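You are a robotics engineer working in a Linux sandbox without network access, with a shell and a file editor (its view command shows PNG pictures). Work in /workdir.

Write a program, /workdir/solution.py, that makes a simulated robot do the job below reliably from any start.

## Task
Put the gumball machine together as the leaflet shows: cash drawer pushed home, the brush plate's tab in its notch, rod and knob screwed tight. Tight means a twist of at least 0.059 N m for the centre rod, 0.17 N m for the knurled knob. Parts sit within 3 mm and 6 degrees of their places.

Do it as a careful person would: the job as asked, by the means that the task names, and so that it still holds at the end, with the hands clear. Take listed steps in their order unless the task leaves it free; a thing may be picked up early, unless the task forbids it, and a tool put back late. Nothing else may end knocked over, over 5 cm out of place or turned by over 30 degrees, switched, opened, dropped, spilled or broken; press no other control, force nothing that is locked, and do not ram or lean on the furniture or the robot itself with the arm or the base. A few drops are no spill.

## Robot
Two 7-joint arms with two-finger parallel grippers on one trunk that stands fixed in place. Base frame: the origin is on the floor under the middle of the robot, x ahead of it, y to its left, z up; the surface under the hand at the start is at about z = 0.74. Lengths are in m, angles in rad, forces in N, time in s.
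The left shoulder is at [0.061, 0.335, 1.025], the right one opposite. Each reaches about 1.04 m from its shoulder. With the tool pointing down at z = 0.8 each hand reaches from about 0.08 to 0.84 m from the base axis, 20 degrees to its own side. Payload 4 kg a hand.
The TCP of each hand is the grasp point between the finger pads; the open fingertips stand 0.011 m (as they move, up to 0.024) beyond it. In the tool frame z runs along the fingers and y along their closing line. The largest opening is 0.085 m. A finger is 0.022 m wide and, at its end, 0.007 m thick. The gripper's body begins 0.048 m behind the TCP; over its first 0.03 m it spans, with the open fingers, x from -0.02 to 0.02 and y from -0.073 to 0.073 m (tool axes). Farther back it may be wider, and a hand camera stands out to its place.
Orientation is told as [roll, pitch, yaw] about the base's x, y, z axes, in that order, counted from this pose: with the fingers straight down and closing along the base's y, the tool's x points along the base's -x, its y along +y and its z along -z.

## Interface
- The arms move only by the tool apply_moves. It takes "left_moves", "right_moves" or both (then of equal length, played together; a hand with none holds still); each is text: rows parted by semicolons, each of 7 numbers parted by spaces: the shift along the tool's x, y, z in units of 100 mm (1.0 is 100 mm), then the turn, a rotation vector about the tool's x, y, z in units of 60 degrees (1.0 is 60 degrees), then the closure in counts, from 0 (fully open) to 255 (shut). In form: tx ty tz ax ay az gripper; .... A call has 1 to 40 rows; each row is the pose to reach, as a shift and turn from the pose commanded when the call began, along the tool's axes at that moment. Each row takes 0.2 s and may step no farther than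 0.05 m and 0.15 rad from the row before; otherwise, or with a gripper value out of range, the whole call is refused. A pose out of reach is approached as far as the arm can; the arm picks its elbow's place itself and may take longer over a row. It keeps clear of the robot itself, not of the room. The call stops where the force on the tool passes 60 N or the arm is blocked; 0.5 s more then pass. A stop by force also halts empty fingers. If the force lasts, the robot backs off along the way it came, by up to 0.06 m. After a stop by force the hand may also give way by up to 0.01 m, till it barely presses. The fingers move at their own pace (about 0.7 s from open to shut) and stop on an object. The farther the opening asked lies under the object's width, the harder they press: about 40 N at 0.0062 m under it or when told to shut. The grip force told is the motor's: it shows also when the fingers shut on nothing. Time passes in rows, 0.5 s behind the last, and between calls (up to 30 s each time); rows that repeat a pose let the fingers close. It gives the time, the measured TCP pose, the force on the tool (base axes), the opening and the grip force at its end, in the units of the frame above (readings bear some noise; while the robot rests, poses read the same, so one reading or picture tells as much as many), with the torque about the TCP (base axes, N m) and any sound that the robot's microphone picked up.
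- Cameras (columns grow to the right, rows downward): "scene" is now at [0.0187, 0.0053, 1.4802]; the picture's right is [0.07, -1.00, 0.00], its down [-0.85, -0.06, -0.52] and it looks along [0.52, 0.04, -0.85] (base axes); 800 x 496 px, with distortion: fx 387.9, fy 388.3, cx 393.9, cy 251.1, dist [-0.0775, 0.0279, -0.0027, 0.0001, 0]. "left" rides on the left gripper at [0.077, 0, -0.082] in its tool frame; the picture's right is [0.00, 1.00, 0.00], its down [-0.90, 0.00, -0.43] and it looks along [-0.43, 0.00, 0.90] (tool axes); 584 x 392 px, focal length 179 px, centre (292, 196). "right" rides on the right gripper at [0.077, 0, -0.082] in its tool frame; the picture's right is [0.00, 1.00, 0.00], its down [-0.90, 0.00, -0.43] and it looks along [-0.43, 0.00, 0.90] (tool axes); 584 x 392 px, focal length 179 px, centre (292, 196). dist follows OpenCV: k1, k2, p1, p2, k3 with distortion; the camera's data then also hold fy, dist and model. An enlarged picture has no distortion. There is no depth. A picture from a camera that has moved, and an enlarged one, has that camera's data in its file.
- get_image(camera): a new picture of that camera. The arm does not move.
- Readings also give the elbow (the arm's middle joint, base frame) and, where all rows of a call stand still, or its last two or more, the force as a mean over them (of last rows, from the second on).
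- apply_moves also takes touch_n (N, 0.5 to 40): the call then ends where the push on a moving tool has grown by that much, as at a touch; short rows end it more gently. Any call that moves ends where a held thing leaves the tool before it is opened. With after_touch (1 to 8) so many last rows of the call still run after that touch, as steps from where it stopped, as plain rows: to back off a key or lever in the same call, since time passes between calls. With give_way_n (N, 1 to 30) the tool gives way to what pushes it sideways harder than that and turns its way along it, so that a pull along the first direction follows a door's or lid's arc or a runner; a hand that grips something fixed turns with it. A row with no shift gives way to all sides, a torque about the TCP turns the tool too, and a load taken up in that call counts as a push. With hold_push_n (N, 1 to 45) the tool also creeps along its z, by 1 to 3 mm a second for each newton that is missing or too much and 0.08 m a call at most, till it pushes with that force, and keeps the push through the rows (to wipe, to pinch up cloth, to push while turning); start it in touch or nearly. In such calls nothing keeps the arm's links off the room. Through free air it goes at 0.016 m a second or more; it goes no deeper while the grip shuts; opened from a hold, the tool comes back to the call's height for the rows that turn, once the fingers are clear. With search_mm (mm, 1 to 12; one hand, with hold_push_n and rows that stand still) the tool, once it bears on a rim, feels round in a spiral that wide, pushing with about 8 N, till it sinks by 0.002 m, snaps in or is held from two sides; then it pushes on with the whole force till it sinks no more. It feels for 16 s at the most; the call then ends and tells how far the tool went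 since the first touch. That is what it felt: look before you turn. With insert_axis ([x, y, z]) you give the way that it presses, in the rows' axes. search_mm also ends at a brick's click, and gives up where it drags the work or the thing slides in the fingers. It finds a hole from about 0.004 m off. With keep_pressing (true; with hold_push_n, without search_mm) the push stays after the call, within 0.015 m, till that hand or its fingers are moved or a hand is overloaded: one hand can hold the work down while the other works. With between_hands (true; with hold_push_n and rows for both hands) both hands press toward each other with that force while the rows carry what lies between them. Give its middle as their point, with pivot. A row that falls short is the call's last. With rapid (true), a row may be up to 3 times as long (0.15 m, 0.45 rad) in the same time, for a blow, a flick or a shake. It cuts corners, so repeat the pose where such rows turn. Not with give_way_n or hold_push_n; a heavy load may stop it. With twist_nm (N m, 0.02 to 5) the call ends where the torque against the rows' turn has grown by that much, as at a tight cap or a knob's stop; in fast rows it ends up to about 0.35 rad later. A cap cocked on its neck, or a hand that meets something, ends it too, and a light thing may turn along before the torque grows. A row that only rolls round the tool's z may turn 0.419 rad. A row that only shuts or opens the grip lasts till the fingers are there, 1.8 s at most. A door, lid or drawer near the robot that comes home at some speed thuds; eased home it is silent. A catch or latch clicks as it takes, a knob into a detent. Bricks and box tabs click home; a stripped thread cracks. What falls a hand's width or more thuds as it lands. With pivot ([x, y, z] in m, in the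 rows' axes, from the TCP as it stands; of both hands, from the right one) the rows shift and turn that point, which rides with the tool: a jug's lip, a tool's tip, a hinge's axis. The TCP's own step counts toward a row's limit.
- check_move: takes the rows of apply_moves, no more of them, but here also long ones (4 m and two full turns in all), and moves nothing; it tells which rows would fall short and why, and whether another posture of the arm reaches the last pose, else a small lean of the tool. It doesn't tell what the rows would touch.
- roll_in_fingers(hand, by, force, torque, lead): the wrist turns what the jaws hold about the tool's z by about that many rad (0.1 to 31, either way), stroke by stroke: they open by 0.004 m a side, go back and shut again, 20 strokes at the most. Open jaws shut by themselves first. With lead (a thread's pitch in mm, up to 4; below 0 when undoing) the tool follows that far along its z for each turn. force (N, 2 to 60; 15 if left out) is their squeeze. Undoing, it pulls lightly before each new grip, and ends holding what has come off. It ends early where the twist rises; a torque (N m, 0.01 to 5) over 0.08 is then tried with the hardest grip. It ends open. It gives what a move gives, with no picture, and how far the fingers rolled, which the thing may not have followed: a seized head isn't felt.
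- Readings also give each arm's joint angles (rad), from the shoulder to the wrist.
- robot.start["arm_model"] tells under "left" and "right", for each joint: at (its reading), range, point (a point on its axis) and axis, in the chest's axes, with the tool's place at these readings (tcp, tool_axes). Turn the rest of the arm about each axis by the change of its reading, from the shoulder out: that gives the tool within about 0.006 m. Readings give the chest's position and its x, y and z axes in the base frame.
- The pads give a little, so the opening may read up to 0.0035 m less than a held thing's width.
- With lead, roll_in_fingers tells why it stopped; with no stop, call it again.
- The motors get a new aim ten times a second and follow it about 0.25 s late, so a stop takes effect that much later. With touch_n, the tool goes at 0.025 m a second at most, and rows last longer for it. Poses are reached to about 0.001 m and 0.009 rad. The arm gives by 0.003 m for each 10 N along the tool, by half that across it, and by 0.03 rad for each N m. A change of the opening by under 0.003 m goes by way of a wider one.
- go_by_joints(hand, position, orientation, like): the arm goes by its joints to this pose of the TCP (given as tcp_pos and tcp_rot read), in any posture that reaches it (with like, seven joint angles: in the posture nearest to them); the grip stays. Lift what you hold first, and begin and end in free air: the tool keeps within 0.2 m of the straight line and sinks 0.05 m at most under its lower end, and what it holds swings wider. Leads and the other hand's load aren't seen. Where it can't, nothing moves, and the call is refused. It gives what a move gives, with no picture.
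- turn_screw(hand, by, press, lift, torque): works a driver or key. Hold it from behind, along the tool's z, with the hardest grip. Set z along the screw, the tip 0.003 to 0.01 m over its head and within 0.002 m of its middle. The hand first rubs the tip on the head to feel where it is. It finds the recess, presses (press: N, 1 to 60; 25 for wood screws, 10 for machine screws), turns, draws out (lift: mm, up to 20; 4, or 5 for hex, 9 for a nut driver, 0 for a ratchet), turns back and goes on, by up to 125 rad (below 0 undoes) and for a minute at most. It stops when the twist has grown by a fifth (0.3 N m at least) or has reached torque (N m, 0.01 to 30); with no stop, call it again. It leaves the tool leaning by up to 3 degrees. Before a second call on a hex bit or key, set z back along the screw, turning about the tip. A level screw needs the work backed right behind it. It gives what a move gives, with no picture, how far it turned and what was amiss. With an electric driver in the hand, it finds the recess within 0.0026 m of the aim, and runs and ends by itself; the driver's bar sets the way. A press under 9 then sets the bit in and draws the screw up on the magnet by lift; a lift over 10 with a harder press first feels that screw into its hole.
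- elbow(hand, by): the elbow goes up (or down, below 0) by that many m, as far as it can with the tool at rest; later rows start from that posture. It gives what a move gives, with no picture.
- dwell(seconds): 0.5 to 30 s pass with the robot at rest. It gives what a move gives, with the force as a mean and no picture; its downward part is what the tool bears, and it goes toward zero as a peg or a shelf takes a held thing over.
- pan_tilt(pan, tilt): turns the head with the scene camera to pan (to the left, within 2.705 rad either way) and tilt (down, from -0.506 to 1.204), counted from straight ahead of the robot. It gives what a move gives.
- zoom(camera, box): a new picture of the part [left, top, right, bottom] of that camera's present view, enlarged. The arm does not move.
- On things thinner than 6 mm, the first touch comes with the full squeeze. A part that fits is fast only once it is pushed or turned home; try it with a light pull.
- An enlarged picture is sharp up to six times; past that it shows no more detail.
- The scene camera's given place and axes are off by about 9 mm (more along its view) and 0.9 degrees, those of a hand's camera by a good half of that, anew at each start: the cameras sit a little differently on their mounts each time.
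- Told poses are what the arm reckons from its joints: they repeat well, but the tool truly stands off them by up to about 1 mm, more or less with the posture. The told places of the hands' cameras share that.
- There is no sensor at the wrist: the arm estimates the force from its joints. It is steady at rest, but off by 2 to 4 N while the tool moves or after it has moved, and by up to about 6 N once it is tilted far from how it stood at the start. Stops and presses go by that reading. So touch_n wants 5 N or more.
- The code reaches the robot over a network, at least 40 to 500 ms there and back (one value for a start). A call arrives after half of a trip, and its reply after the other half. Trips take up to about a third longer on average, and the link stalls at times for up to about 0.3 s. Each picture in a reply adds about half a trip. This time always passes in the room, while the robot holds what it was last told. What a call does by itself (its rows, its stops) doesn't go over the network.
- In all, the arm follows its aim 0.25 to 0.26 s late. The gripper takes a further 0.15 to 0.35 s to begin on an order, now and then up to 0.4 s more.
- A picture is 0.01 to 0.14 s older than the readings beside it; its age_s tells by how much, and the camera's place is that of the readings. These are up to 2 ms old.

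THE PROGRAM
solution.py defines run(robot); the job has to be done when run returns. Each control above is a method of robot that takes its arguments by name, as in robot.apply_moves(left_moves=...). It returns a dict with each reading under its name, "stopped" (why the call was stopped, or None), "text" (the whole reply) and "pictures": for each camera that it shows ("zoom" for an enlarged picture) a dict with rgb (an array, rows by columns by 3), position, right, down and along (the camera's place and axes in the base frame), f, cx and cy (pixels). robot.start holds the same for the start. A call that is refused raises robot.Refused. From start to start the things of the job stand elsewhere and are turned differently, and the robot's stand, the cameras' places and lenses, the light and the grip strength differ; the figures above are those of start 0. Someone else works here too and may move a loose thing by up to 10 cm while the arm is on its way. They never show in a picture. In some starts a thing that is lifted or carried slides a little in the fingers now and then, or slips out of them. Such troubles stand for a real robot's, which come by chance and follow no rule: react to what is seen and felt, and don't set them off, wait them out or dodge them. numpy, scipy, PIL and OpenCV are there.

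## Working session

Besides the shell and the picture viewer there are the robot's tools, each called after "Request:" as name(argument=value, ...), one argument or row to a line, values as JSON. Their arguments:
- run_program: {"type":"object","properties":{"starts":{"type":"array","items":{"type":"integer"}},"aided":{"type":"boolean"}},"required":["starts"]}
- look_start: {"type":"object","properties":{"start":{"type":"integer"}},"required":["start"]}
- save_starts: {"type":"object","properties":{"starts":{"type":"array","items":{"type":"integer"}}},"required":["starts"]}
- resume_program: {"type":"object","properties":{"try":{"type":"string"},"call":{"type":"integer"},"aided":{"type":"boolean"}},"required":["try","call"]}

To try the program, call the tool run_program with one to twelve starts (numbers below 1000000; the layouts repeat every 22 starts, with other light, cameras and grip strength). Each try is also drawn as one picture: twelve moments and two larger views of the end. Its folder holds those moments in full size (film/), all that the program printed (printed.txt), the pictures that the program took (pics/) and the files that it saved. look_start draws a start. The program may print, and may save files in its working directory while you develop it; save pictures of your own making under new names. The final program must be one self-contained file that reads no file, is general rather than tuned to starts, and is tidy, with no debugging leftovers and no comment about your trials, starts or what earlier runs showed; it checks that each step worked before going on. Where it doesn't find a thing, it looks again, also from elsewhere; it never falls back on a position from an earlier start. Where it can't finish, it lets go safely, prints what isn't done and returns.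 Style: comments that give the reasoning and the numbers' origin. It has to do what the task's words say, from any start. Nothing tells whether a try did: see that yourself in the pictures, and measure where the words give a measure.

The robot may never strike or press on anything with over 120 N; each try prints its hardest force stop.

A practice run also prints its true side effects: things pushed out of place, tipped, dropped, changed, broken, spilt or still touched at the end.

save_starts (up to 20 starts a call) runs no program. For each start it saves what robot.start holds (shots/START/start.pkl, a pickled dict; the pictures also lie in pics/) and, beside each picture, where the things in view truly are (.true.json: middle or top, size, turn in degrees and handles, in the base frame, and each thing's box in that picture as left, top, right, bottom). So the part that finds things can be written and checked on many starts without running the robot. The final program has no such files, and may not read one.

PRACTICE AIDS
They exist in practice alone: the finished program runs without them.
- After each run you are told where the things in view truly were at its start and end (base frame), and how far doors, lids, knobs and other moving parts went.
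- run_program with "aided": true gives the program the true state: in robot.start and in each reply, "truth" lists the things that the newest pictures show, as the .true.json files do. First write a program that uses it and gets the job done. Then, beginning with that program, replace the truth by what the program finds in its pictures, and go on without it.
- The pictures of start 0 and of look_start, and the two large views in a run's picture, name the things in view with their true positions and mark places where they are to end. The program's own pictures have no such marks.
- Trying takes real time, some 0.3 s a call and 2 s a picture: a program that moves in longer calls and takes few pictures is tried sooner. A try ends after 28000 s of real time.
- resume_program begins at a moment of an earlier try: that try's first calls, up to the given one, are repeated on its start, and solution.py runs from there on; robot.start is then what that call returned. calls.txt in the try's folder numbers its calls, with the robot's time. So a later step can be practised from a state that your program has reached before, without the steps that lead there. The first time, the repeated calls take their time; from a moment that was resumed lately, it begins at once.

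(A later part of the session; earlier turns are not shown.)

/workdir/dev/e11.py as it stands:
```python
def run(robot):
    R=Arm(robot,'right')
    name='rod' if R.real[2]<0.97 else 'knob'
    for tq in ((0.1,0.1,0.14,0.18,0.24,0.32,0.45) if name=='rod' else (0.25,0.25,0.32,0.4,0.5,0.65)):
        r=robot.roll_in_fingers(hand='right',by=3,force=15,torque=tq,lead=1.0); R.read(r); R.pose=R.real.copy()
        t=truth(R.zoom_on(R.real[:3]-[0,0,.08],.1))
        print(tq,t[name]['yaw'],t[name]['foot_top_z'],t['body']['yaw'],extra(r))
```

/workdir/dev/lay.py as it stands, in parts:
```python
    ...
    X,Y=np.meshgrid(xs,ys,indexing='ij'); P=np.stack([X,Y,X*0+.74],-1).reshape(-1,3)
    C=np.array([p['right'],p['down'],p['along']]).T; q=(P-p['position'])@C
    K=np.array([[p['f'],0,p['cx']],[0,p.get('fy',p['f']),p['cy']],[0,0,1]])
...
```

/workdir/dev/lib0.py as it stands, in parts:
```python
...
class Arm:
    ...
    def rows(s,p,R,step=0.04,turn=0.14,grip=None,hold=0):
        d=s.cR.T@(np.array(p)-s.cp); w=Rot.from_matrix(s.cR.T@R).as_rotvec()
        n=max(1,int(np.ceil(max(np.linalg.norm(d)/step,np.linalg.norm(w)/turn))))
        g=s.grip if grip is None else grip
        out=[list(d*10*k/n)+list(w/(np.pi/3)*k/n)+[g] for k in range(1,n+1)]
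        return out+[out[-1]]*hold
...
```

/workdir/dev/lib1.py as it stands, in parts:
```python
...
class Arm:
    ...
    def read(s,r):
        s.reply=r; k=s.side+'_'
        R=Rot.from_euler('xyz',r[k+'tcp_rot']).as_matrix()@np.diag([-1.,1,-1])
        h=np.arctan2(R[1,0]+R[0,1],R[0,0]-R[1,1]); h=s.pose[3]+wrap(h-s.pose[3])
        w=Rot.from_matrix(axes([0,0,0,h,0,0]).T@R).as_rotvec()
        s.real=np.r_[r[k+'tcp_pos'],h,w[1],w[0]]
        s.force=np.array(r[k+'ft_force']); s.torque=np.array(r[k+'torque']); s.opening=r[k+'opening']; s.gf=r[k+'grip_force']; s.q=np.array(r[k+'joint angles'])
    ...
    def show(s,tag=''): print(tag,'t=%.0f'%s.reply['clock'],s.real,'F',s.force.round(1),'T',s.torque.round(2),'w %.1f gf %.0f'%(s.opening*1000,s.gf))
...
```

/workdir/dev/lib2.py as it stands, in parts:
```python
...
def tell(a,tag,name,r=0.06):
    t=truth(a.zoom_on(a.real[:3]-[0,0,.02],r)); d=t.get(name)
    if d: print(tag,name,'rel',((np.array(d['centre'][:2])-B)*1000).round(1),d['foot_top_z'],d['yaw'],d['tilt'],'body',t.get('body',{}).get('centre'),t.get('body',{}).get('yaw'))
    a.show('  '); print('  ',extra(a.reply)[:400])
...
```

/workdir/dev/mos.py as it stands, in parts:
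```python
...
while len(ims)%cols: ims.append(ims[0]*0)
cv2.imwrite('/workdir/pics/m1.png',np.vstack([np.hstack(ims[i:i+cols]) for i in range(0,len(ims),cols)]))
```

```bash
mkdir -p /workdir/src; cd /workdir/src; cat > s1_base.py <<'E'
"""Puts the gumball machine together.

The leaflet's order is drawer, wheel, brush plate, rod, globe, top ring, lid, knob.

Seeing:   every part is a small model of its edges. The scene camera finds the parts roughly.
          The hand cameras, whose mounts are first measured on a part, fit the edges to a few
          tenths of a millimetre: on the table, in the fingers and on the machine.
Planning: for each part a hand, a grip and a way are chosen that are in reach and clear of the
          other things. Where there is none, the part is first set down at a better place. The
          body is slid nearer if a hand could not work over it.
Mounting: parts go on by touch. Depth and a picture have to agree that a part is home before
          the next one is fetched.

Lengths are in m and angles in rad, but for the part models, which are in mm.
"""
from collections import namedtuple
from itertools import product

import cv2
import numpy as np
from scipy.optimize import least_squares
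from scipy.spatial.transform import Rotation

TABLE = 0.740       # height of the table top
MM = 0.001
UP = np.array([0.0, 0.0, 1.0])
norm = np.linalg.norm


class GiveUp(Exception):
    """The job cannot go on."""


def wrap(angle, period=2 * np.pi):
    return (angle + period / 2) % period - period / 2


def unit(angle):
    """The level direction at this angle (or directions, at these angles)."""
    return np.stack([np.cos(angle), np.sin(angle), np.zeros_like(angle)], axis=-1)


def spin(rotvec):
    return cv2.Rodrigues(np.asarray(rotvec, float))[0]


def frame(origin, axes):
    result = np.eye(4)
    result[:3, :3], result[:3, 3] = axes, origin
    return result


def upright(xy, yaw=0.0, z=TABLE):
    """The frame of a part that stands level. Its origin is the middle of its foot."""
    return frame([xy[0], xy[1], z], spin(UP * yaw))


def moved(pose, change):
    """The frame, shifted by change[:3] and turned about its origin by change[3:] (base axes)."""
    return frame(pose[:3, 3] + change[:3], spin(change[3:]) @ pose[:3, :3])


def put(pose, points):
    return points @ pose[:3, :3].T + pose[:3, 3]


def yaw_of(pose):
    return np.arctan2(pose[1, 0] - pose[0, 1], pose[0, 0] + pose[1, 1])


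def lean_of(pose):
    return np.arccos(np.clip(pose[2, 2], -1, 1))


def apart(a, b):
    """The level distance between two frames."""
    return norm(a[:2, 3] - b[:2, 3])


def corners(x0, x1, y0, y1, z0, z1):
    return np.array(list(product((x0, x1), (y0, y1), (z0, z1))), float)

E
cat > s2_shapes.py <<'E'

# ---------------------------------------------------------------- the parts

def arc(radius, z, first=0, last=360, at=(0, 0)):
    """Points (every 3 mm) and directions of a level circle or a piece of one."""
    count = max(int(np.radians(last - first) * radius / 3), (last - first) // 30, 2)
    angles = np.radians(first + (last - first) * (np.arange(count) + 0.5) / count)
    return np.c_[radius * unit(angles) + [*at, z], unit(angles + np.pi / 2)]


def line(*stops):
    """Points and directions of straight edges from stop to stop."""
    pieces = []
    for a, b in zip(np.array(stops, float), np.array(stops[1:], float)):
        count = max(2, int(norm(b - a) / 3))
        along = (np.arange(count)[:, None] + 1) / (count + 1)
        pieces.append(np.c_[a + (b - a) * along, np.tile((b - a) / norm(b - a), (count, 1))])
    return np.vstack(pieces)


def oblong(x0, x1, y0, y1, z):
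    return line((x0, y0, z), (x1, y0, z), (x1, y1, z), (x0, y1, z), (x0, y0, z))


def hexagon(radius, z):
    return line(*(radius * unit(np.radians(30 + 60 * np.arange(7.0))) + z * UP))


class Shape:
    """What a camera can see of a part, in the part's own frame.

    edges:  arcs and lines.
    walls:  (radius, bottom, top) of round walls, whose outline depends on the viewpoint.
    ball:   (radius, middle's height, bottom, top) of a round belly, likewise.
    tubes:  (inner radius, outer radius, bottom, top), and
    blocks: (x0, x1, y0, y1, bottom, top): the solids that hide edges behind them.
    period: the turn after which it looks the same; 0 for any turn.
    colour: its class in View.colours, and patch: (radius, height) of a disc that shows it.
    """

    def __init__(self, edges, walls=(), ball=None, tubes=(), blocks=(), period=0.0,
                 colour=None, patch=None):
        self.fixed, self.walls, self.ball = np.vstack(edges), walls, ball
        self.tubes, self.blocks, self.period = tubes, blocks, period
        self.colour, self.patch = colour, patch
        circle = unit(np.arange(16) * np.pi / 8)
        self.solids = [corners(*block) * MM for block in blocks]
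        self.solids += [np.r_[r * circle + low * UP, r * circle + high * UP] * MM
                        for _, r, low, high in tubes]
        if ball:
            radius, middle, low, high = ball
            self.solids.append(np.vstack([np.sqrt(radius ** 2 - (z - middle) ** 2) * circle + z * UP
                                          for z in np.linspace(low, high, 7)]) * MM)
            self.solids += [(r * circle + top * UP) * MM for r, _, top in walls]
        self.hull = np.vstack(self.solids)
        self.height = self.hull[:, 2].max()
        self.radius = norm(self.hull[:, :2], axis=1).max()

    def edges(self, pose, camera):
        """The points and directions (own frame, m) of the edges that the camera's place sees."""
        eye = (camera - pose[:3, 3]) @ pose[:3, :3] / MM
        found = [self.fixed]
        for radius, low, high in self.walls:
            if norm(eye[:2]) > radius:
                for side in (-1, 1):
                    foot = radius * unit(np.arctan2(eye[1], eye[0])
                                         + side * np.arccos(radius / norm(eye[:2])))
                    found.append(line(foot + low * UP, foot + high * UP))
        if self.ball:
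            radius, middle, low, high = self.ball
            sight = eye - middle * UP
            share = radius / norm(sight)
            axes = np.linalg.svd(sight[None])[2][[1, 2, 0]]
            ring = arc(radius * np.sqrt(1 - share ** 2), 0)
            ring = np.c_[ring[:, :3] @ axes + sight * share ** 2 + middle * UP, ring[:, 3:] @ axes]
            found.append(ring[(ring[:, 2] > low) & (ring[:, 2] < high)])
        found = np.vstack(found)
        rays = eye - found[:, :3]
        rays /= norm(rays, axis=1, keepdims=True)
        x, y, z = (found[:, None, :3] + rays[:, None] * np.geomspace(1.5, 130, 40)[:, None]).T
        r = np.hypot(x, y)
        skin = 0.4      # so that an edge isn't hidden by the solid that it belongs to
        hidden = np.zeros(x.shape, bool)
        for inner, outer, low, high in self.tubes:
            hidden |= ((r > inner + skin * (inner > 0)) & (r < outer - skin)
                       & (z > low) & (z < high - skin))
        for x0, x1, y0, y1, low, high in self.blocks:
            hidden |= ((x > x0 + skin) & (x < x1 - skin) & (y > y0 + skin) & (y < y1 - skin)
                       & (z > low) & (z < high - skin))
        found = found[~hidden.any(axis=0)]
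        return found[:, :3] * MM, found[:, 3:]

E
cat > s3_view.py <<'E'

# ---------------------------------------------------------------- pictures

def ramp(value, low, high):
    return np.clip((value - low) / (high - low), 0, 1)


class View:
    """A picture without distortion. mount corrects the told place of its camera: a shift and a
    turn, both in the camera's axes."""

    def __init__(self, picture, mount):
        self.told = frame(picture['position'],
                          np.array([picture['right'], picture['down'], picture['along']]).T)
        self.focal = picture['f']
        self.centre = np.array([picture['cx'], picture['cy']]) - 0.5
        self.size = np.array(picture['rgb'].shape[1::-1])
        # Logarithms make contrasts independent of the light. Hue counts double: glass and
        # chrome differ from the green table by little else.
        red, green, blue = np.log(picture['rgb'].astype(np.float32) + 16).transpose(2, 0, 1)
        self.channels = np.dstack([(red + green + blue) / 3, 2 * (red - green), blue - green])
        self.hidden = np.zeros(picture['rgb'].shape[:2], np.uint8)
        self.fields = {}
        self.remount(mount)

    def remount(self, mount):
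        camera = self.told @ frame(mount[:3], spin(mount[3:]))
        self.eye, self.axes = camera[:3, 3], camera[:3, :3]

    def pixels(self, points):
        local = (points - self.eye) @ self.axes
        return local[..., :2] / np.maximum(local[..., 2:], 0.005) * self.focal + self.centre

    def scale(self, pose):
        """Pixels for each metre, at this place."""
        return self.focal / max((pose[:3, 3] - self.eye) @ self.axes[:, 2], 0.05)

    def inside(self, pixels):
        return ((pixels > 2) & (pixels < self.size - 3)).all(axis=-1)

    def sample(self, image, pixels):
        """The image's values at these pixels; 0 outside it."""
        u, v = np.moveaxis(np.rint(np.clip(pixels, 0, self.size - 1)).astype(int), -1, 0)
        return image[v, u] * self.inside(pixels)

    def outline(self, pose, solids, margin=2):
        """A mask of what these convex solids cover."""
        mask = np.zeros_like(self.hidden)
        for solid in solids:
            hull = cv2.convexHull(np.clip(self.pixels(put(pose, solid)), -2e4, 2e4).astype(np.int32))
            cv2.fillConvexPoly(mask, hull, 1)
        return cv2.dilate(mask, np.ones((2 * margin + 1,) * 2, np.uint8))

    def colours(self):
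        """How much each pixel belongs to each class of colour, from 0 to 1. All is taken against
        the table's own colour, which takes out the light and the camera's cast."""
        smooth = cv2.GaussianBlur(self.channels, (0, 0), 1.2)
        greenness = -smooth[..., 1] / 2 - smooth[..., 2]
        table = np.median(smooth[greenness > 0.7 * np.percentile(greenness, 97)], axis=0)
        light, red, blue = (smooth - table).transpose(2, 0, 1)
        red = red / 2
        other = ramp(np.hypot(red, blue), 0.06, 0.14)
        pale = other * ramp(-red, -0.75, -0.6) * ramp(blue, -0.1, 0.0)
        return dict(other=other, pale=pale,
                    red=ramp(red, 0.8, 1.0),
                    wood=ramp(red, 0.4, 0.5) * ramp(-blue, 0.0, 0.1) * ramp(-red, -1.1, -0.9),
                    black=pale * ramp(-light, 0.3, 0.6),
                    white=pale * ramp(light, 0.05, 0.25))

    def field(self, blur):
        """The edges at this scale, as complex numbers: the size tells how clear an edge is (0 to
        1), the phase is twice its normal's angle, so it doesn't matter which side is lighter."""
        blur = 2 ** (round(2 * np.log2(max(blur, 1))) / 2)
        if blur not in self.fields:
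            smooth = cv2.GaussianBlur(self.channels, (0, 0), blur)
            gx, gy = (cv2.Sobel(smooth, -1, i, 1 - i, scale=blur / 8) for i in (1, 0))
            xx, yy, xy = (gx * gx).sum(axis=2), (gy * gy).sum(axis=2), (gx * gy).sum(axis=2)
            peak = cv2.dilate(xx + yy, np.ones((2 * int(blur) + 1,) * 2, np.uint8))
            grain = 3 * np.median((xx + yy)[::4, ::4]) + 0.012 ** 2
            self.fields[blur] = (xx - yy + 2j * xy) / (peak + grain)
        return self.fields[blur]

    def project(self, shape, pose):
        """The shape's visible edge points (own frame), their pixels and the edges' normals."""
        points, directions = shape.edges(pose, self.eye)
        pixels = self.pixels(put(pose, points))
        along = self.pixels(put(pose, points + 1e-4 * directions)) - pixels
        normals = along[:, ::-1] * [1, -1] / (norm(along, axis=1, keepdims=True) + 1e-9)
        return points, pixels, normals

    def search(self, shape, pose, span, step, turns=(0.0,), lifts=(0.0,)):
        """The best of a grid of frames round this one."""
        field = self.field(0.7 * step * self.scale(pose))
        steps = np.arange(-round(span / step), round(span / step) + 1) * step
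        shifts = np.array(list(product(steps, steps, lifts)))
        best = (-np.inf, pose)
        for turn in turns:
            turned = moved(pose, np.r_[0, 0, 0, UP * turn])
            points, _, normals = self.project(shape, turned)
            pixels = self.pixels(put(turned, points) + shifts[:, None])
            clear = (self.sample(field, pixels) * (normals @ [1, -1j]) ** 2).real
            # An edge that should show and doesn't counts against the frame; a hidden one not.
            score = ((clear - 0.2) * self.sample(1 - self.hidden, pixels)).sum(axis=1)
            if score.max() > best[0]:
                best = (score.max(), moved(turned, np.r_[shifts[score.argmax()], 0, 0, 0]))
        return best[1]

    def match(self, shape, pose):
        """How clearly the picture shows the shape's edges there (0 to 1), and how many of them
        (0 to 1) it could show."""
        _, pixels, normals = self.project(shape, pose)
        shown = self.sample(1 - self.hidden, pixels)
        clear = (self.sample(self.field(0.5 * MM * self.scale(pose)), pixels)
                 * (normals @ [1, -1j]) ** 2).real
        return (clear * shown).sum() / max(shown.sum(), 12), shown.mean()

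    def snap(self, shape, pose, reach):
        """For the shape's edge points, the clearest edges within reach: points, pixels, normals."""
        points, pixels, normals = self.project(shape, pose)
        keep = self.sample(1 - self.hidden, pixels) > 0
        points, pixels, normals = points[keep], pixels[keep], normals[keep]
        if not len(points):
            return points, pixels, normals
        reach = max(reach * self.scale(pose), 1.5)
        across = np.arange(-np.ceil(reach) - 1.5, np.ceil(reach) + 1.6, 0.5)
        profile = 0
        for along in (-3, -1.5, 0, 1.5, 3):
            grid = ((pixels + along * normals[:, ::-1] * [1, -1])[:, None]
                    + across[:, None] * normals[:, None]).astype(np.float32)
            profile = profile + cv2.remap(self.channels, grid[..., 0], grid[..., 1], cv2.INTER_LINEAR,
                                          borderMode=cv2.BORDER_REPLICATE) / 5
        slope = norm(profile[:, 4:] + profile[:, 3:-1] - profile[:, 1:-3] - profile[:, :-4], axis=2)
        across = across[2:-2]
        left, middle, right = slope[:, :-2], slope[:, 1:-1], slope[:, 2:]
        peaks = np.sqrt(middle) * ((middle >= left) & (middle > right) & (middle > 0.03))
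        peaks *= np.exp(-(across[1:-1] / reach) ** 2)
        pick = np.arange(len(points)), peaks.argmax(axis=1)
        bend = np.minimum(left[pick] - 2 * middle[pick] + right[pick], -1e-6)
        offset = across[1:-1][pick[1]] + 0.25 * (left[pick] - right[pick]) / bend
        keep = peaks[pick] > 0
        return points[keep], (pixels + offset[:, None] * normals)[keep], normals[keep]

    def misses(self, pose, snapped):
        """By how many mm the shape's edges miss the snapped ones."""
        points, pixels, normals = snapped
        miss = ((self.pixels(put(pose, points)) - pixels) * normals).sum(axis=1)
        return miss / (self.scale(pose) * MM)

    def fit(self, shape, pose, freedom, reaches=(2.5, 1.5, 0.8, 0.6)):
        """The frame that lays the shape's edges on the picture's. freedom: the directions, as rows
        of shift and turn, in which it may change."""
        # Unknowns of like size: 1 is a mm, or a turn that moves the part's rim by about that.
        freedom = np.asarray(freedom, float) * [MM, MM, MM, 0.02, 0.02, 0.02]
        for reach in reaches:
            snapped = self.snap(shape, pose, reach * MM)
            if len(snapped[0]) < 8:
                break
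            change = solve(lambda x: self.misses(moved(pose, x @ freedom), snapped),
                           len(freedom), reach / 3)
            pose = moved(pose, change @ freedom)
        return pose


def solve(misses, count, tolerance):
    """Least squares from zero, with little weight on misses far over the tolerance. A weak pull
    toward zero keeps unknowns at rest that the picture doesn't tell."""
    return least_squares(lambda x: np.r_[misses(x), 0.03 * x], np.zeros(count), loss='cauchy',
                         f_scale=tolerance, xtol=1e-4, ftol=1e-5, max_nfev=30).x


SLIDE, TURN, LIFT, LEAN = np.eye(6)[[0, 1]], np.eye(6)[[5]], np.eye(6)[[2]], np.eye(6)[[3, 4]]

E
cat > ../dev/models.py <<'E'
# parametrised models, for measuring
def build(name,d):
    g=d.__getitem__
    if name=='body':
        b,p=g('box'),g('pl')
        return Shape([arc(g('rim'),g('rimz')),arc(g('rin'),g('rinz')),arc(g('led'),g('ledz'),-78,258),
            oblong(-b,b,-b,b,g('boxz')),oblong(-p,p,-p,p,g('plz')),
            line((b,-g('sw'),13),(b,-g('sw'),g('sz')),(b,g('sw'),g('sz')),(b,g('sw'),13)),
            line((-g('cw'),-g('cy'),g('c0')),(g('cw'),-g('cy'),g('c0')),(g('cw'),-g('cy'),g('c1')),(-g('cw'),-g('cy'),g('c1')),(-g('cw'),-g('cy'),g('c0'))),
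            line((-g('nw'),-37.3,94),(-g('nw'),-42.5,94)),line((g('nw'),-37.3,94),(g('nw'),-42.5,94)),
            *[line((i*g('cor'),j*g('cor'),14),(i*g('cor'),j*g('cor'),75)) for i in(-1,1) for j in(-1,1)]],
            tubes=[(37.3,48,77,94),(42.7,48,94,100)],blocks=[(-57.5,57.5,-57.5,57.5,0,10),(-49.6,49.6,-49.6,49.6,0,77)],period=2*np.pi,colour='red',patch=(45,77))
    if name=='wheel':
        return Shape([arc(g('R'),g('Z')),arc(g('R'),g('Z0')),arc(g('r'),g('z')),arc(g('h'),g('z'))],tubes=[(0,36.5,0,11),(7.4,12,11,25.5)],colour='white',patch=(33,11))
    if name=='ring':
        return Shape([arc(g('R'),g('Z')),arc(g('R'),g('Z0')),arc(g('Ri'),g('Z')),arc(g('r'),g('z')),arc(g('h'),g('z'))],walls=[(30,0,13)],tubes=[(22,30,0,13)],colour='black',patch=(28,13))
    if name=='lid':
        return Shape([arc(g('R'),g('Z')),arc(g('R'),g('Z0')),arc(g('r'),g('z')),arc(g('h'),g('z'))],tubes=[(0,34,0,6),(0,29,6,11),(0,21,11,15),(0,11,15,26)],colour='red',patch=(31,8))
    if name=='knob':
        return Shape([arc(g('R'),g('Z')),arc(g('r'),g('z')),arc(g('R'),g('Z0'))],walls=[(12.3,0,14)],tubes=[(0,12.3,0,14),(0,10.5,14,17.5)],colour='pale',patch=(9,17))
    if name=='plate':
        s=g('sec'); t=g('tw')
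        return Shape([arc(g('R'),g('Z'),-80,260),arc(g('Ri'),g('Z'),-18,198),arc(g('r'),g('z')),arc(g('h'),g('z')),
            line((-t,-36,g('tz')),(-t,-g('tl'),g('tz')),(t,-g('tl'),g('tz')),(t,-36,g('tz'))),
            *[line(18*unit(np.radians(-90+i*s))+g('Z')*UP,32*unit(np.radians(-90+i*s))+g('Z')*UP) for i in(-1,1)]],
            tubes=[(32.3,36.4,0,3),(12.45,16.5,0,14)],period=2*np.pi,colour='pale',patch=(33,3))
    if name=='globe':
        return Shape([arc(g('n'),g('nz')),arc(g('n2'),g('nz2'))],walls=[(g('n'),100,113)],ball=(g('R'),g('Z'),8,98),colour='pale',patch=(45,48))
    if name=='drawer':
        w,x0,x1,x2,x3,z,Z,W,h,t=[g(k) for k in 'w x0 x1 x2 x3 z Z W h t'.split()]
        return Shape([line((x1,-w,z),(x0+2,-w,z)),line((x1,w,z),(x0+2,w,z)),line((x0,-w+2,g('zr')),(x0,w-2,g('zr'))),
            line((x1,-t,z),(g('xi'),-t,z),(g('xi'),t,z),(x1,t,z)),
            line((x1,-w,0),(x0,-w,0),(x0,w,0),(x1,w,0)),oblong(x1,x2,-W,W,Z),line((x2,-W,Z),(x2,-W,0),(x2,W,0),(x2,W,Z)),
            line((x2,-h,g('hz')),(x3,-h,g('hz')),(x3,h,g('hz')),(x2,h,g('hz')))],
            blocks=[(-52,26,-24.7,24.7,0,22),(26,29,-28,28,0,25),(29,52,-6,6,4,20)],period=2*np.pi,colour='black',patch=(22,12))
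    if name=='rod':
        return Shape([arc(g('t'),g('tz')),hexagon(g('H'),g('Hz')),*[line(g('H')*unit(np.radians(30+60*i)),g('H')*unit(np.radians(30+60*i))+106*UP) for i in range(6)],hexagon(g('H'),g('H0'))],
            walls=[(g('s'),107,134)],tubes=[(0,6.2,0,106),(0,3,106,135)],period=np.pi/3)
    if name=='block':
        return Shape([oblong(-g('a'),g('a'),-g('b'),g('b'),g('z')),oblong(-g('a'),g('a'),-g('b'),g('b'),0)],blocks=[(-35,35,-30,30,0,12)],period=np.pi,colour='wood',patch=(28,12))
DIM=dict(body=dict(rim=48,rimz=100.7,rin=42.7,rinz=99,led=37.3,ledz=93.7,box=49.6,boxz=77,pl=57.5,plz=9.5,sw=26,sz=36,cw=30,cy=53,c0=20,c1=70,nw=6,cor=49.3),
 wheel=dict(R=36.5,Z=11,Z0=0,r=12,z=25.5,h=7.4),ring=dict(R=30,Z=13,Z0=0,Ri=22,r=12.1,z=13,h=8.1),lid=dict(R=34,Z=6,Z0=0,r=11,z=26,h=3.6),
 knob=dict(R=12.3,Z=14,r=10.5,z=17.2,Z0=0),plate=dict(R=36.4,Ri=32.3,Z=3,r=16.5,h=12.45,z=14,tw=5.25,tl=42,tz=3,sec=68),
 globe=dict(n=26,nz=109,n2=26,nz2=113,R=57.7,Z=47.8),drawer=dict(w=24.7,x0=-52,x1=25.5,x2=28.3,x3=51,z=22.5,zr=22.5,xi=-49,Z=25,W=28,h=6,t=21.7,hz=20),
 rod=dict(t=2,tz=135,H=6.9,Hz=106,H0=0,s=3),block=dict(a=35,b=30,z=12))
E
cat > ../dev/vt.py <<'E'
import pickle,sys,time
for f in ('s1_base','s2_shapes','s3_view'): exec(open('/workdir/src/%s.py'%f).read())
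exec(open('/workdir/dev/models.py').read())
np.set_printoptions(precision=3,suppress=True,linewidth=170)
def tpose(t):
    n=t['name'].split()[-1]; y=np.radians(t['yaw']); c=np.array(t['centre'])
    c=c+{'body':.006,'plate':.0027}.get(n,0)*unit(y+np.pi/2)
    return upright(c,y,t['foot_top_z'][0])
def drawv(v,pic,items,sc=1,gam=.75):
    im=(255*(pic['rgb'][:,:,::-1]/255.)**gam).astype(np.uint8); im=cv2.resize(im,None,fx=sc,fy=sc,interpolation=cv2.INTER_CUBIC)
    for s,T in items:
        px=v.project(s,T)[1]
        for u,ok in zip(px,v.sample(1-v.hidden,px)):
            if abs(u).max()<5000: cv2.circle(im,tuple(int(k) for k in ((u+.5)*sc-.5)*16),12,(0,255,255) if ok else (255,0,255),-1,cv2.LINE_AA,4)
    return im
def mosaic(ims,n,fn='/workdir/pics/m1.png',size=None):
    size=size or ims[0].shape[1::-1]; ims=[cv2.resize(i,size,interpolation=cv2.INTER_AREA) for i in ims]
    while len(ims)%n: ims.append(ims[0]*0)
    cv2.imwrite(fn,np.vstack([np.hstack(ims[i:i+n]) for i in range(0,len(ims),n)]))
def adjust(name,views,poses,group,free,dims,mounts=None,reaches=(2,1.2,.8,.6),turn=True):
    """views[i] shows poses[group[i]]; refine dims and poses"""
    dims=dict(dims)
    for reach in reaches:
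        S=build(name,dims); rows=[];res=[]
        for v,gi in zip(views,group):
            T=poses[gi]; sn=v.snap(S,T,reach*MM); m=v.misses(T,sn)
            J=np.zeros((len(m),len(free)+3*len(poses)))
            allp=S.edges(T,v.eye)[0]
            for k,f in enumerate(free):
                S2=build(name,{**dims,f:dims[f]+.02}); S2.tubes=S2.blocks=(); p2=S2.edges(T,v.eye)[0]
                from scipy.spatial import cKDTree
                dd,ii=cKDTree(p2).query(sn[0]); q=np.where(dd[:,None]<.06*MM,p2[ii],sn[0])
                J[:,k]=(v.misses(T,(q,*sn[1:]))-m)/.02
            for k,e in enumerate(([MM,0,0,0,0,0],[0,MM,0,0,0,0],[0,0,0,0,0,.02*turn])):
                J[:,len(free)+3*gi+k]=(v.misses(moved(T,np.array(e)*.01),sn)-m)/.01
            rows.append(J);res.append(m)
        J=np.vstack(rows);m=np.concatenate(res); x=np.zeros(J.shape[1])
        for it in range(15):
            w=1/(1+((m+J@x)/(reach/3))**2); x=-np.linalg.solve((J.T*w)@J+.05*np.eye(len(x)),(J.T*w)@m)
        for k,f in enumerate(free): dims[f]+=x[k]
        poses=[moved(T,np.r_[x[len(free)+3*i:][:2]*MM,0,0,0,x[len(free)+3*i+2]*.02*turn]) for i,T in enumerate(poses)]
    print(name,'med %.3f'%np.median(abs(m+J@x)),' '.join('%s=%.2f'%(f,dims[f]) for f in free))
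    return dims,poses
E
cat > ../dev/t1.py <<'E'
exec(open('/workdir/dev/vt.py').read())
log=pickle.load(open('/workdir/runs/004_start4/log.pkl','rb'))
dL=np.array([-0.002172181047724534, 0.004380575895024464, -0.00127756768110276, 0.0019455538113048456, 0.003595399876841522, 0.0029370697225263747])
dR=np.array([0.0017169204466371576, 0.005345799290665296, -0.00773011970259248, 0.01313096418509937, -0.0014803526935201323, 0.005552673398697933])
M=dict(left=dL,right=dR)
TR={t['name'].split()[-1]:t for l in log for t in l[5]} if isinstance(log[0][5],list) else {k.split()[-1]:v for l in log for k,v in l[5].items()}
ims=[]
for name in sys.argv[1:]:
    L=[l for l in log if l[0].split()[-1]==name.replace('block','rod')]
    V=[View(l[4],M[l[1]]) for l in L]; T=tpose(TR[name]); d=DIM[name]
    d,(T2,)=adjust(name,V,[T],[0]*len(V),[k for k in d if k not in ('x2',)],d,turn=name in('body','plate','drawer','rod','block'))
    S=build(name,d)
    print('  ',L[0][1],(T2[:2,3]-T[:2,3])*1000,np.degrees(yaw_of(T2)-yaw_of(T)),[round(v.match(S,T2)[0],2) for v in V])
    ims+=[drawv(v,l[4],[(S,T2)]) for v,l in zip(V,L)]
mosaic(ims,3)
E
cd ../dev; python3 t1.py body drawer
```

```text
Traceback (most recent call last):
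  File "/workdir/dev/t1.py", line 10, in <module>
    V=[View(l[4],M[l[1]]) for l in L]; T=tpose(TR[name]); d=DIM[name]
                                               ~~^^^^^^
KeyError: 'body'
```

View /workdir/pics/m1.png

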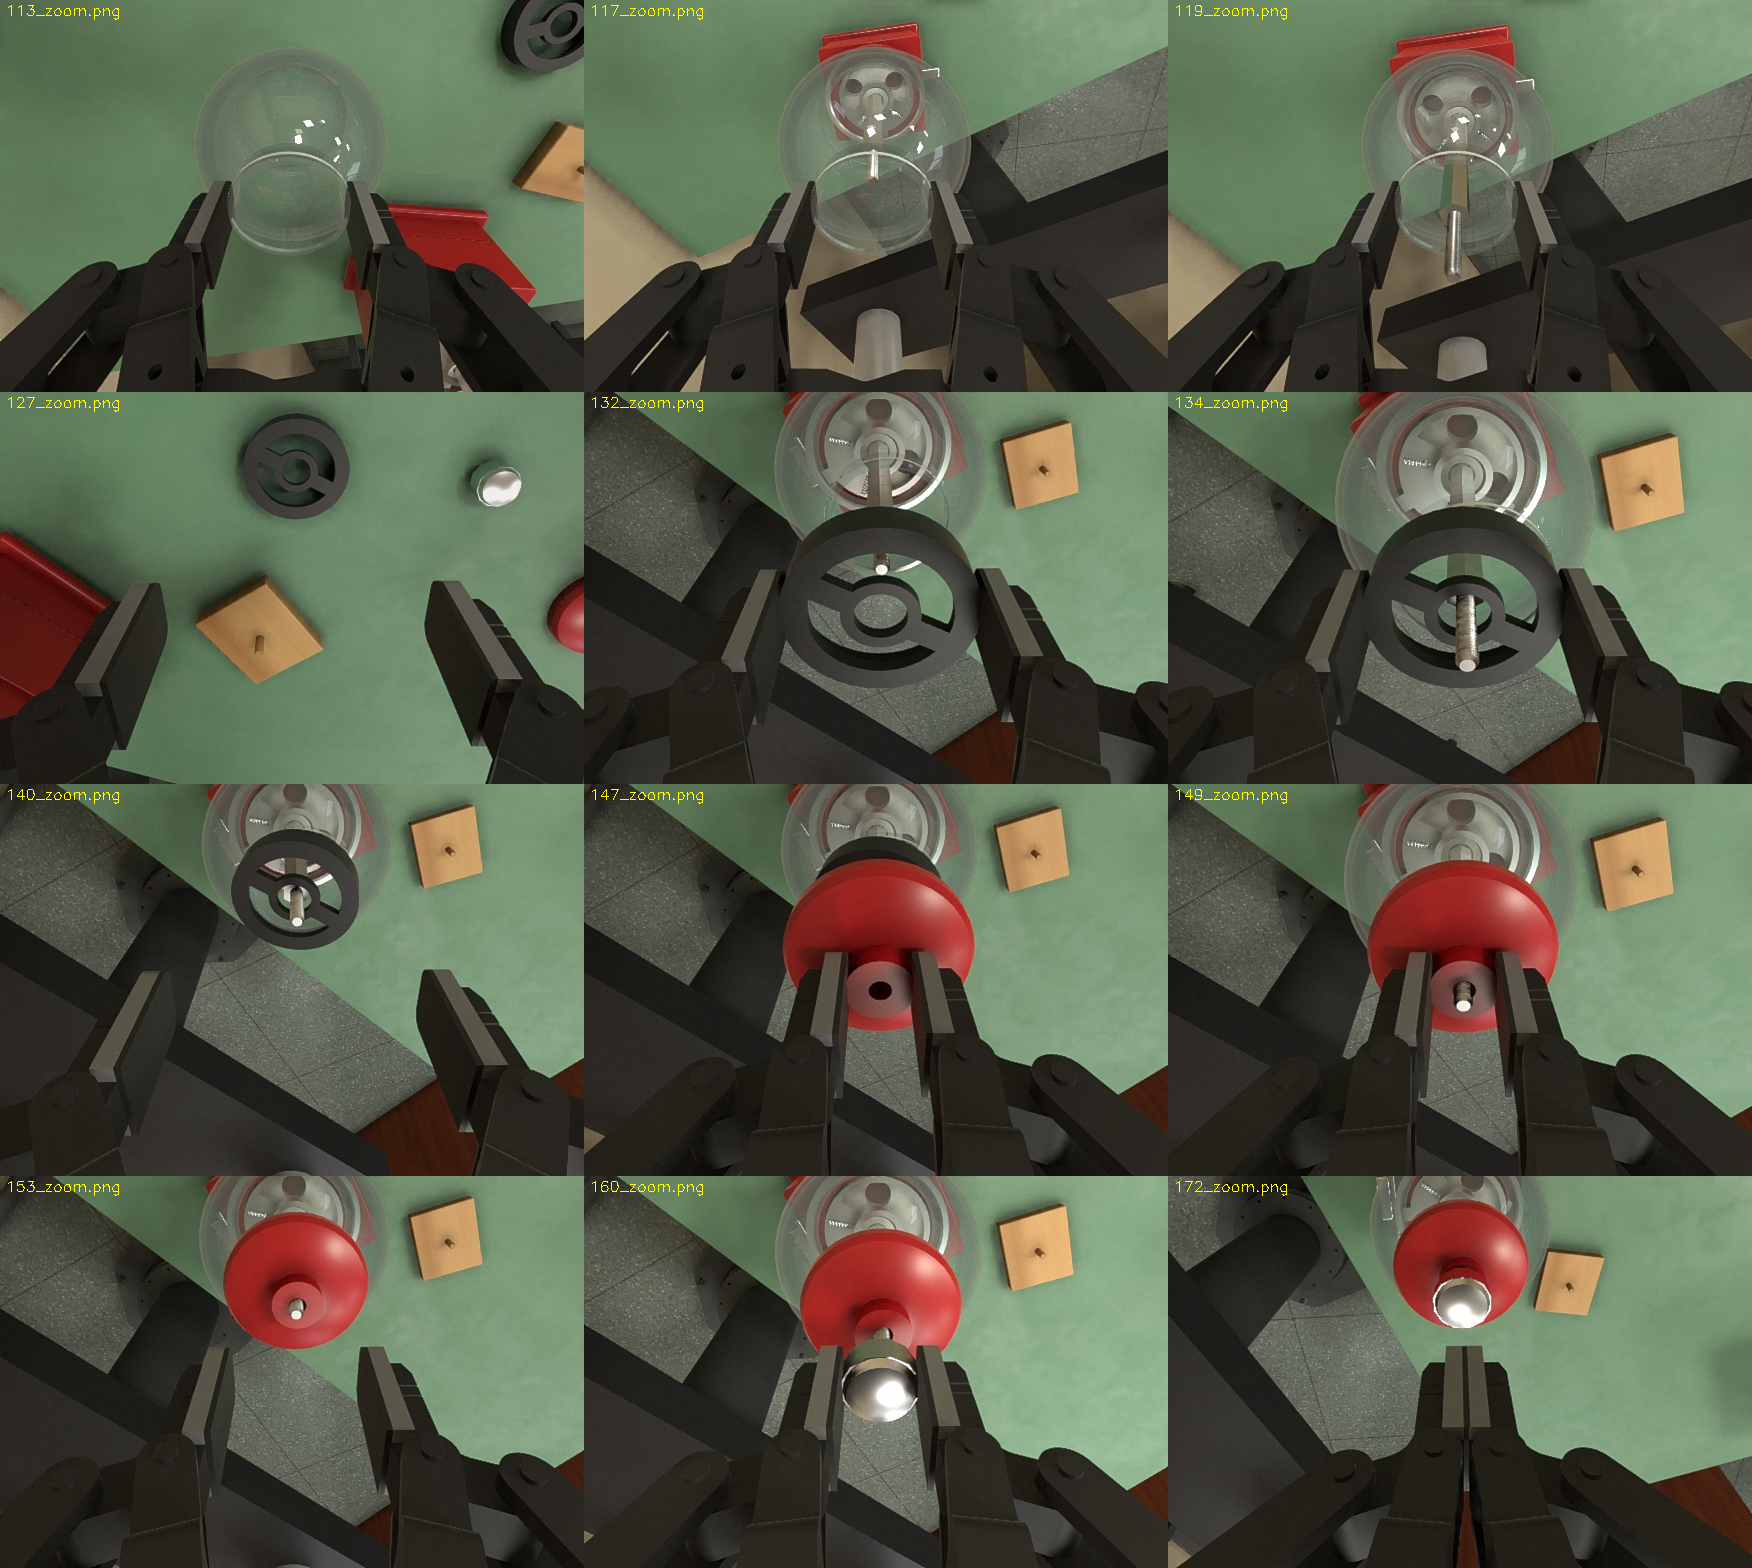

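```bash
cd /workdir/dev; sed -i "s/^TR=.*/TR={l[5]['name'].split()[-1]:l[5] for l in log}; TR['block']={**TR['rod'],'name':'block','foot_top_z':[.74,0]}/" t1.py; python3 t1.py wheel ring lid knob plate globe rod block && python3 t1.py body drawer
```

```text
wheel med 0.054 R=36.59 Z=11.06 Z0=0.15 r=12.00 z=25.47 h=7.36
   left [ 0.134 -1.014] 0.0 [np.float64(0.92), np.float64(0.9), np.float64(0.89), np.float64(0.85), np.float64(0.84), np.float64(0.87)]
ring med 0.072 R=29.71 Z=13.82 Z0=0.99 Ri=21.82 r=12.03 z=13.87 h=8.10
   right [-0.452  0.009] 0.0 [np.float64(0.85), np.float64(0.84), np.float64(0.67), np.float64(0.73), np.float64(0.84), np.float64(0.82)]
lid med 0.080 R=33.90 Z=6.79 Z0=1.04 r=11.01 z=26.80 h=3.58
   right [-0.721 -0.23 ] 0.0 [np.float64(0.95), np.float64(0.84), np.float64(0.87), np.float64(0.75), np.float64(0.85), np.float64(0.76)]
knob med 0.140 R=12.22 Z=14.72 r=10.50 z=17.78 Z0=3.12
   right [-0.703 -0.283] 0.0 [np.float64(0.6), np.float64(0.52), np.float64(0.53), np.float64(0.52), np.float64(0.55), np.float64(0.53)]
plate med 0.083 R=36.38 Ri=32.17 Z=2.96 r=16.49 h=12.39 z=14.17 tw=5.33 tl=42.02 tz=2.99 sec=70.30
   left [ 0.306 -1.109] 0.21394399610986037 [np.float64(0.83), np.float64(0.91), np.float64(0.79), np.float64(0.84), np.float64(0.86), np.float64(0.88)]
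globe med 0.177 n=26.10 nz=109.45 n2=25.30 nz2=112.42 R=57.72 Z=47.73
   left [-0.011 -1.26 ] 0.0 [np.float64(0.54), np.float64(0.6), np.float64(0.64), np.float64(0.62), np.float64(0.58), np.float64(0.59)]
rod med 0.124 t=1.92 tz=135.23 H=6.82 Hz=106.21 H0=0.13 s=3.02
   right [-1.033 -0.272] -0.38848675201067395 [np.float64(-0.25), np.float64(0.65), np.float64(0.57), np.float64(0.75), np.float64(0.65), np.float64(0.78)]
block med 0.109 a=34.92 b=29.97 z=11.74
   right [-1.167 -0.321] 0.34317973269340724 [np.float64(0.92), np.float64(0.88), np.float64(0.79), np.float64(0.83), np.float64(0.84), np.float64(0.78)]
body med 0.164 rim=48.01 rimz=100.72 rin=42.58 rinz=98.84 led=37.25 ledz=93.67 box=49.51 boxz=77.30 pl=57.24 plz=9.94 sw=27.19 sz=46.24 cw=29.51 cy=51.71 c0=18.63 c1=69.32 nw=5.76 cor=48.36
   left [ 0.301 -1.693] -0.09615787475855325 [np.float64(0.79), np.float64(0.68), np.float64(0.65), np.float64(0.68), np.float64(0.76), np.float64(0.61)]
drawer med 0.132 w=24.69 x0=-52.02 x1=25.77 x3=51.05 z=22.22 zr=20.88 xi=-51.66 Z=25.50 W=27.75 h=6.12 t=22.09 hz=21.08
   right [-1.189  0.173] -0.3936762983065209 [np.float64(0.81), np.float64(0.84), np.float64(0.79), np.float64(0.57), np.float64(0.8), np.float64(0.65)]
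```

```bash
cd /workdir/dev; cat > t2.py <<'E'
import pickle,numpy as np
np.set_printoptions(precision=2,suppress=True,linewidth=170)
log=pickle.load(open('/workdir/runs/004_start4/log.pkl','rb'))
for l in log:
    if l[0].split()[-1] in('body','wheel','ring'):
        p,R,pic=l[2:5]
        print(l[0][-5:],l[1],(pic['position']-p-R@[.077,0,-.082])*1000,((pic['position']-p)@R)*1000,R[:,0],R[2,2].round(2))
import json,glob
for i in range(12):
    s=pickle.load(open(f'/workdir/shots/{i}/start.pkl','rb'))
    print(i,*[(np.array(s['pictures'][k]['position'])-s[k+'_tcp_pos'])*1000-[-77,0,82] for k in('left','right')])
E
python3 t2.py
```

```text
 ring right [-0.49 -0.17  0.11] [ 76.5   -0.12 -82.11] [ 0.83  0.55 -0.  ] -1.0
 ring right [-0.96 -0.31 -0.15] [ 76.02  -0.27 -81.85] [ 0.83  0.55 -0.  ] -1.0
 ring right [-0.13  0.65  0.  ] [ 76.38  -0.23 -82.  ] [ 0.53 -0.85 -0.  ] -1.0
 ring right [-0.14 -0.08 -0.08] [ 77.13   0.11 -81.96] [-0.23 -0.93 -0.29] -0.96
 ring right [-0.21 -0.28  0.23] [ 76.88  -0.33 -82.23] [-0.58  0.82 -0.  ] -1.0
 ring right [-0.29  0.09  0.23] [ 77.23   0.04 -82.31] [-0.94  0.15 -0.29] -0.96
 body left [ 0.08 -1.43 -1.78] [ 77.43   1.36 -80.22] [ 0.97 -0.25  0.  ] -1.0
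 body left [-0.48 -0.93 -0.6 ] [ 76.77   1.02 -81.4 ] [ 0.97 -0.25  0.  ] -1.0
 body left [ 0.19 -1.06 -0.7 ] [ 77.96  -0.47 -81.3 ] [-0.28 -0.96  0.  ] -1.0
 body left [ 0.02 -1.26 -1.07] [ 77.87  -1.13 -81.14] [-0.84 -0.45 -0.29] -0.96
 body left [ 0.18 -1.82 -1.45] [ 75.27   0.58 -80.55] [ 0.23  0.97 -0.  ] -1.0
 body left [ 0.46 -0.76 -0.89] [ 76.42  -0.03 -80.89] [-0.52  0.8  -0.3 ] -0.95
wheel left [ 0.3  -1.19 -0.8 ] [ 77.6    1.07 -81.2 ] [ 0.96 -0.26  0.  ] -1.0
wheel left [-0.3  -1.19 -0.8 ] [ 77.02   1.23 -81.2 ] [ 0.96 -0.26  0.  ] -1.0
wheel left [ 0.12 -0.9  -1.01] [ 77.82  -0.37 -80.99] [-0.29 -0.96  0.  ] -1.0
wheel left [ 0.47 -0.98 -0.88] [ 77.29  -1.08 -81.17] [-0.85 -0.44 -0.3 ] -0.96
wheel left [ 0.39 -1.86 -0.65] [ 75.29   0.81 -81.35] [ 0.23  0.97 -0.  ] -1.0
wheel left [ 0.2  -0.91 -0.78] [ 76.39  -0.31 -81.  ] [-0.51  0.81 -0.29] -0.96
0 [ 0.8 -0.7 -0.6] [-0.2  0.1 -0.2]
1 [-1.2  0.1 -0.5] [0.4 0.  0.4]
2 [-0.3 -1.  -0.7] [-0.1 -0.1  0.2]
3 [-0.8  0.6 -0.2] [ 0.2 -0.1 -0. ]
4 [ 0.5 -1.2 -0.8] [-0.2  0.1  0.1]
5 [ 0.3 -1.2 -1. ] [-0.1  0.1  0.3]
6 [ 0.8 -0.8 -0.5] [-0.3  0.3  0.1]
7 [-0.  -1.2 -0.7] [-0.3  0.5  0.2]
8 [-1.3  0.2 -0.8] [-0.2  0.1  0. ]
9 [ 1.2 -0.5 -0.6] [ 0.1 -0.1 -0.1]
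10 [-1.3 -0.4 -0.7] [ 0.2 -0.1  0.1]
11 [-0.7 -0.3 -0.7] [ 0.   0.2 -0.1]
```

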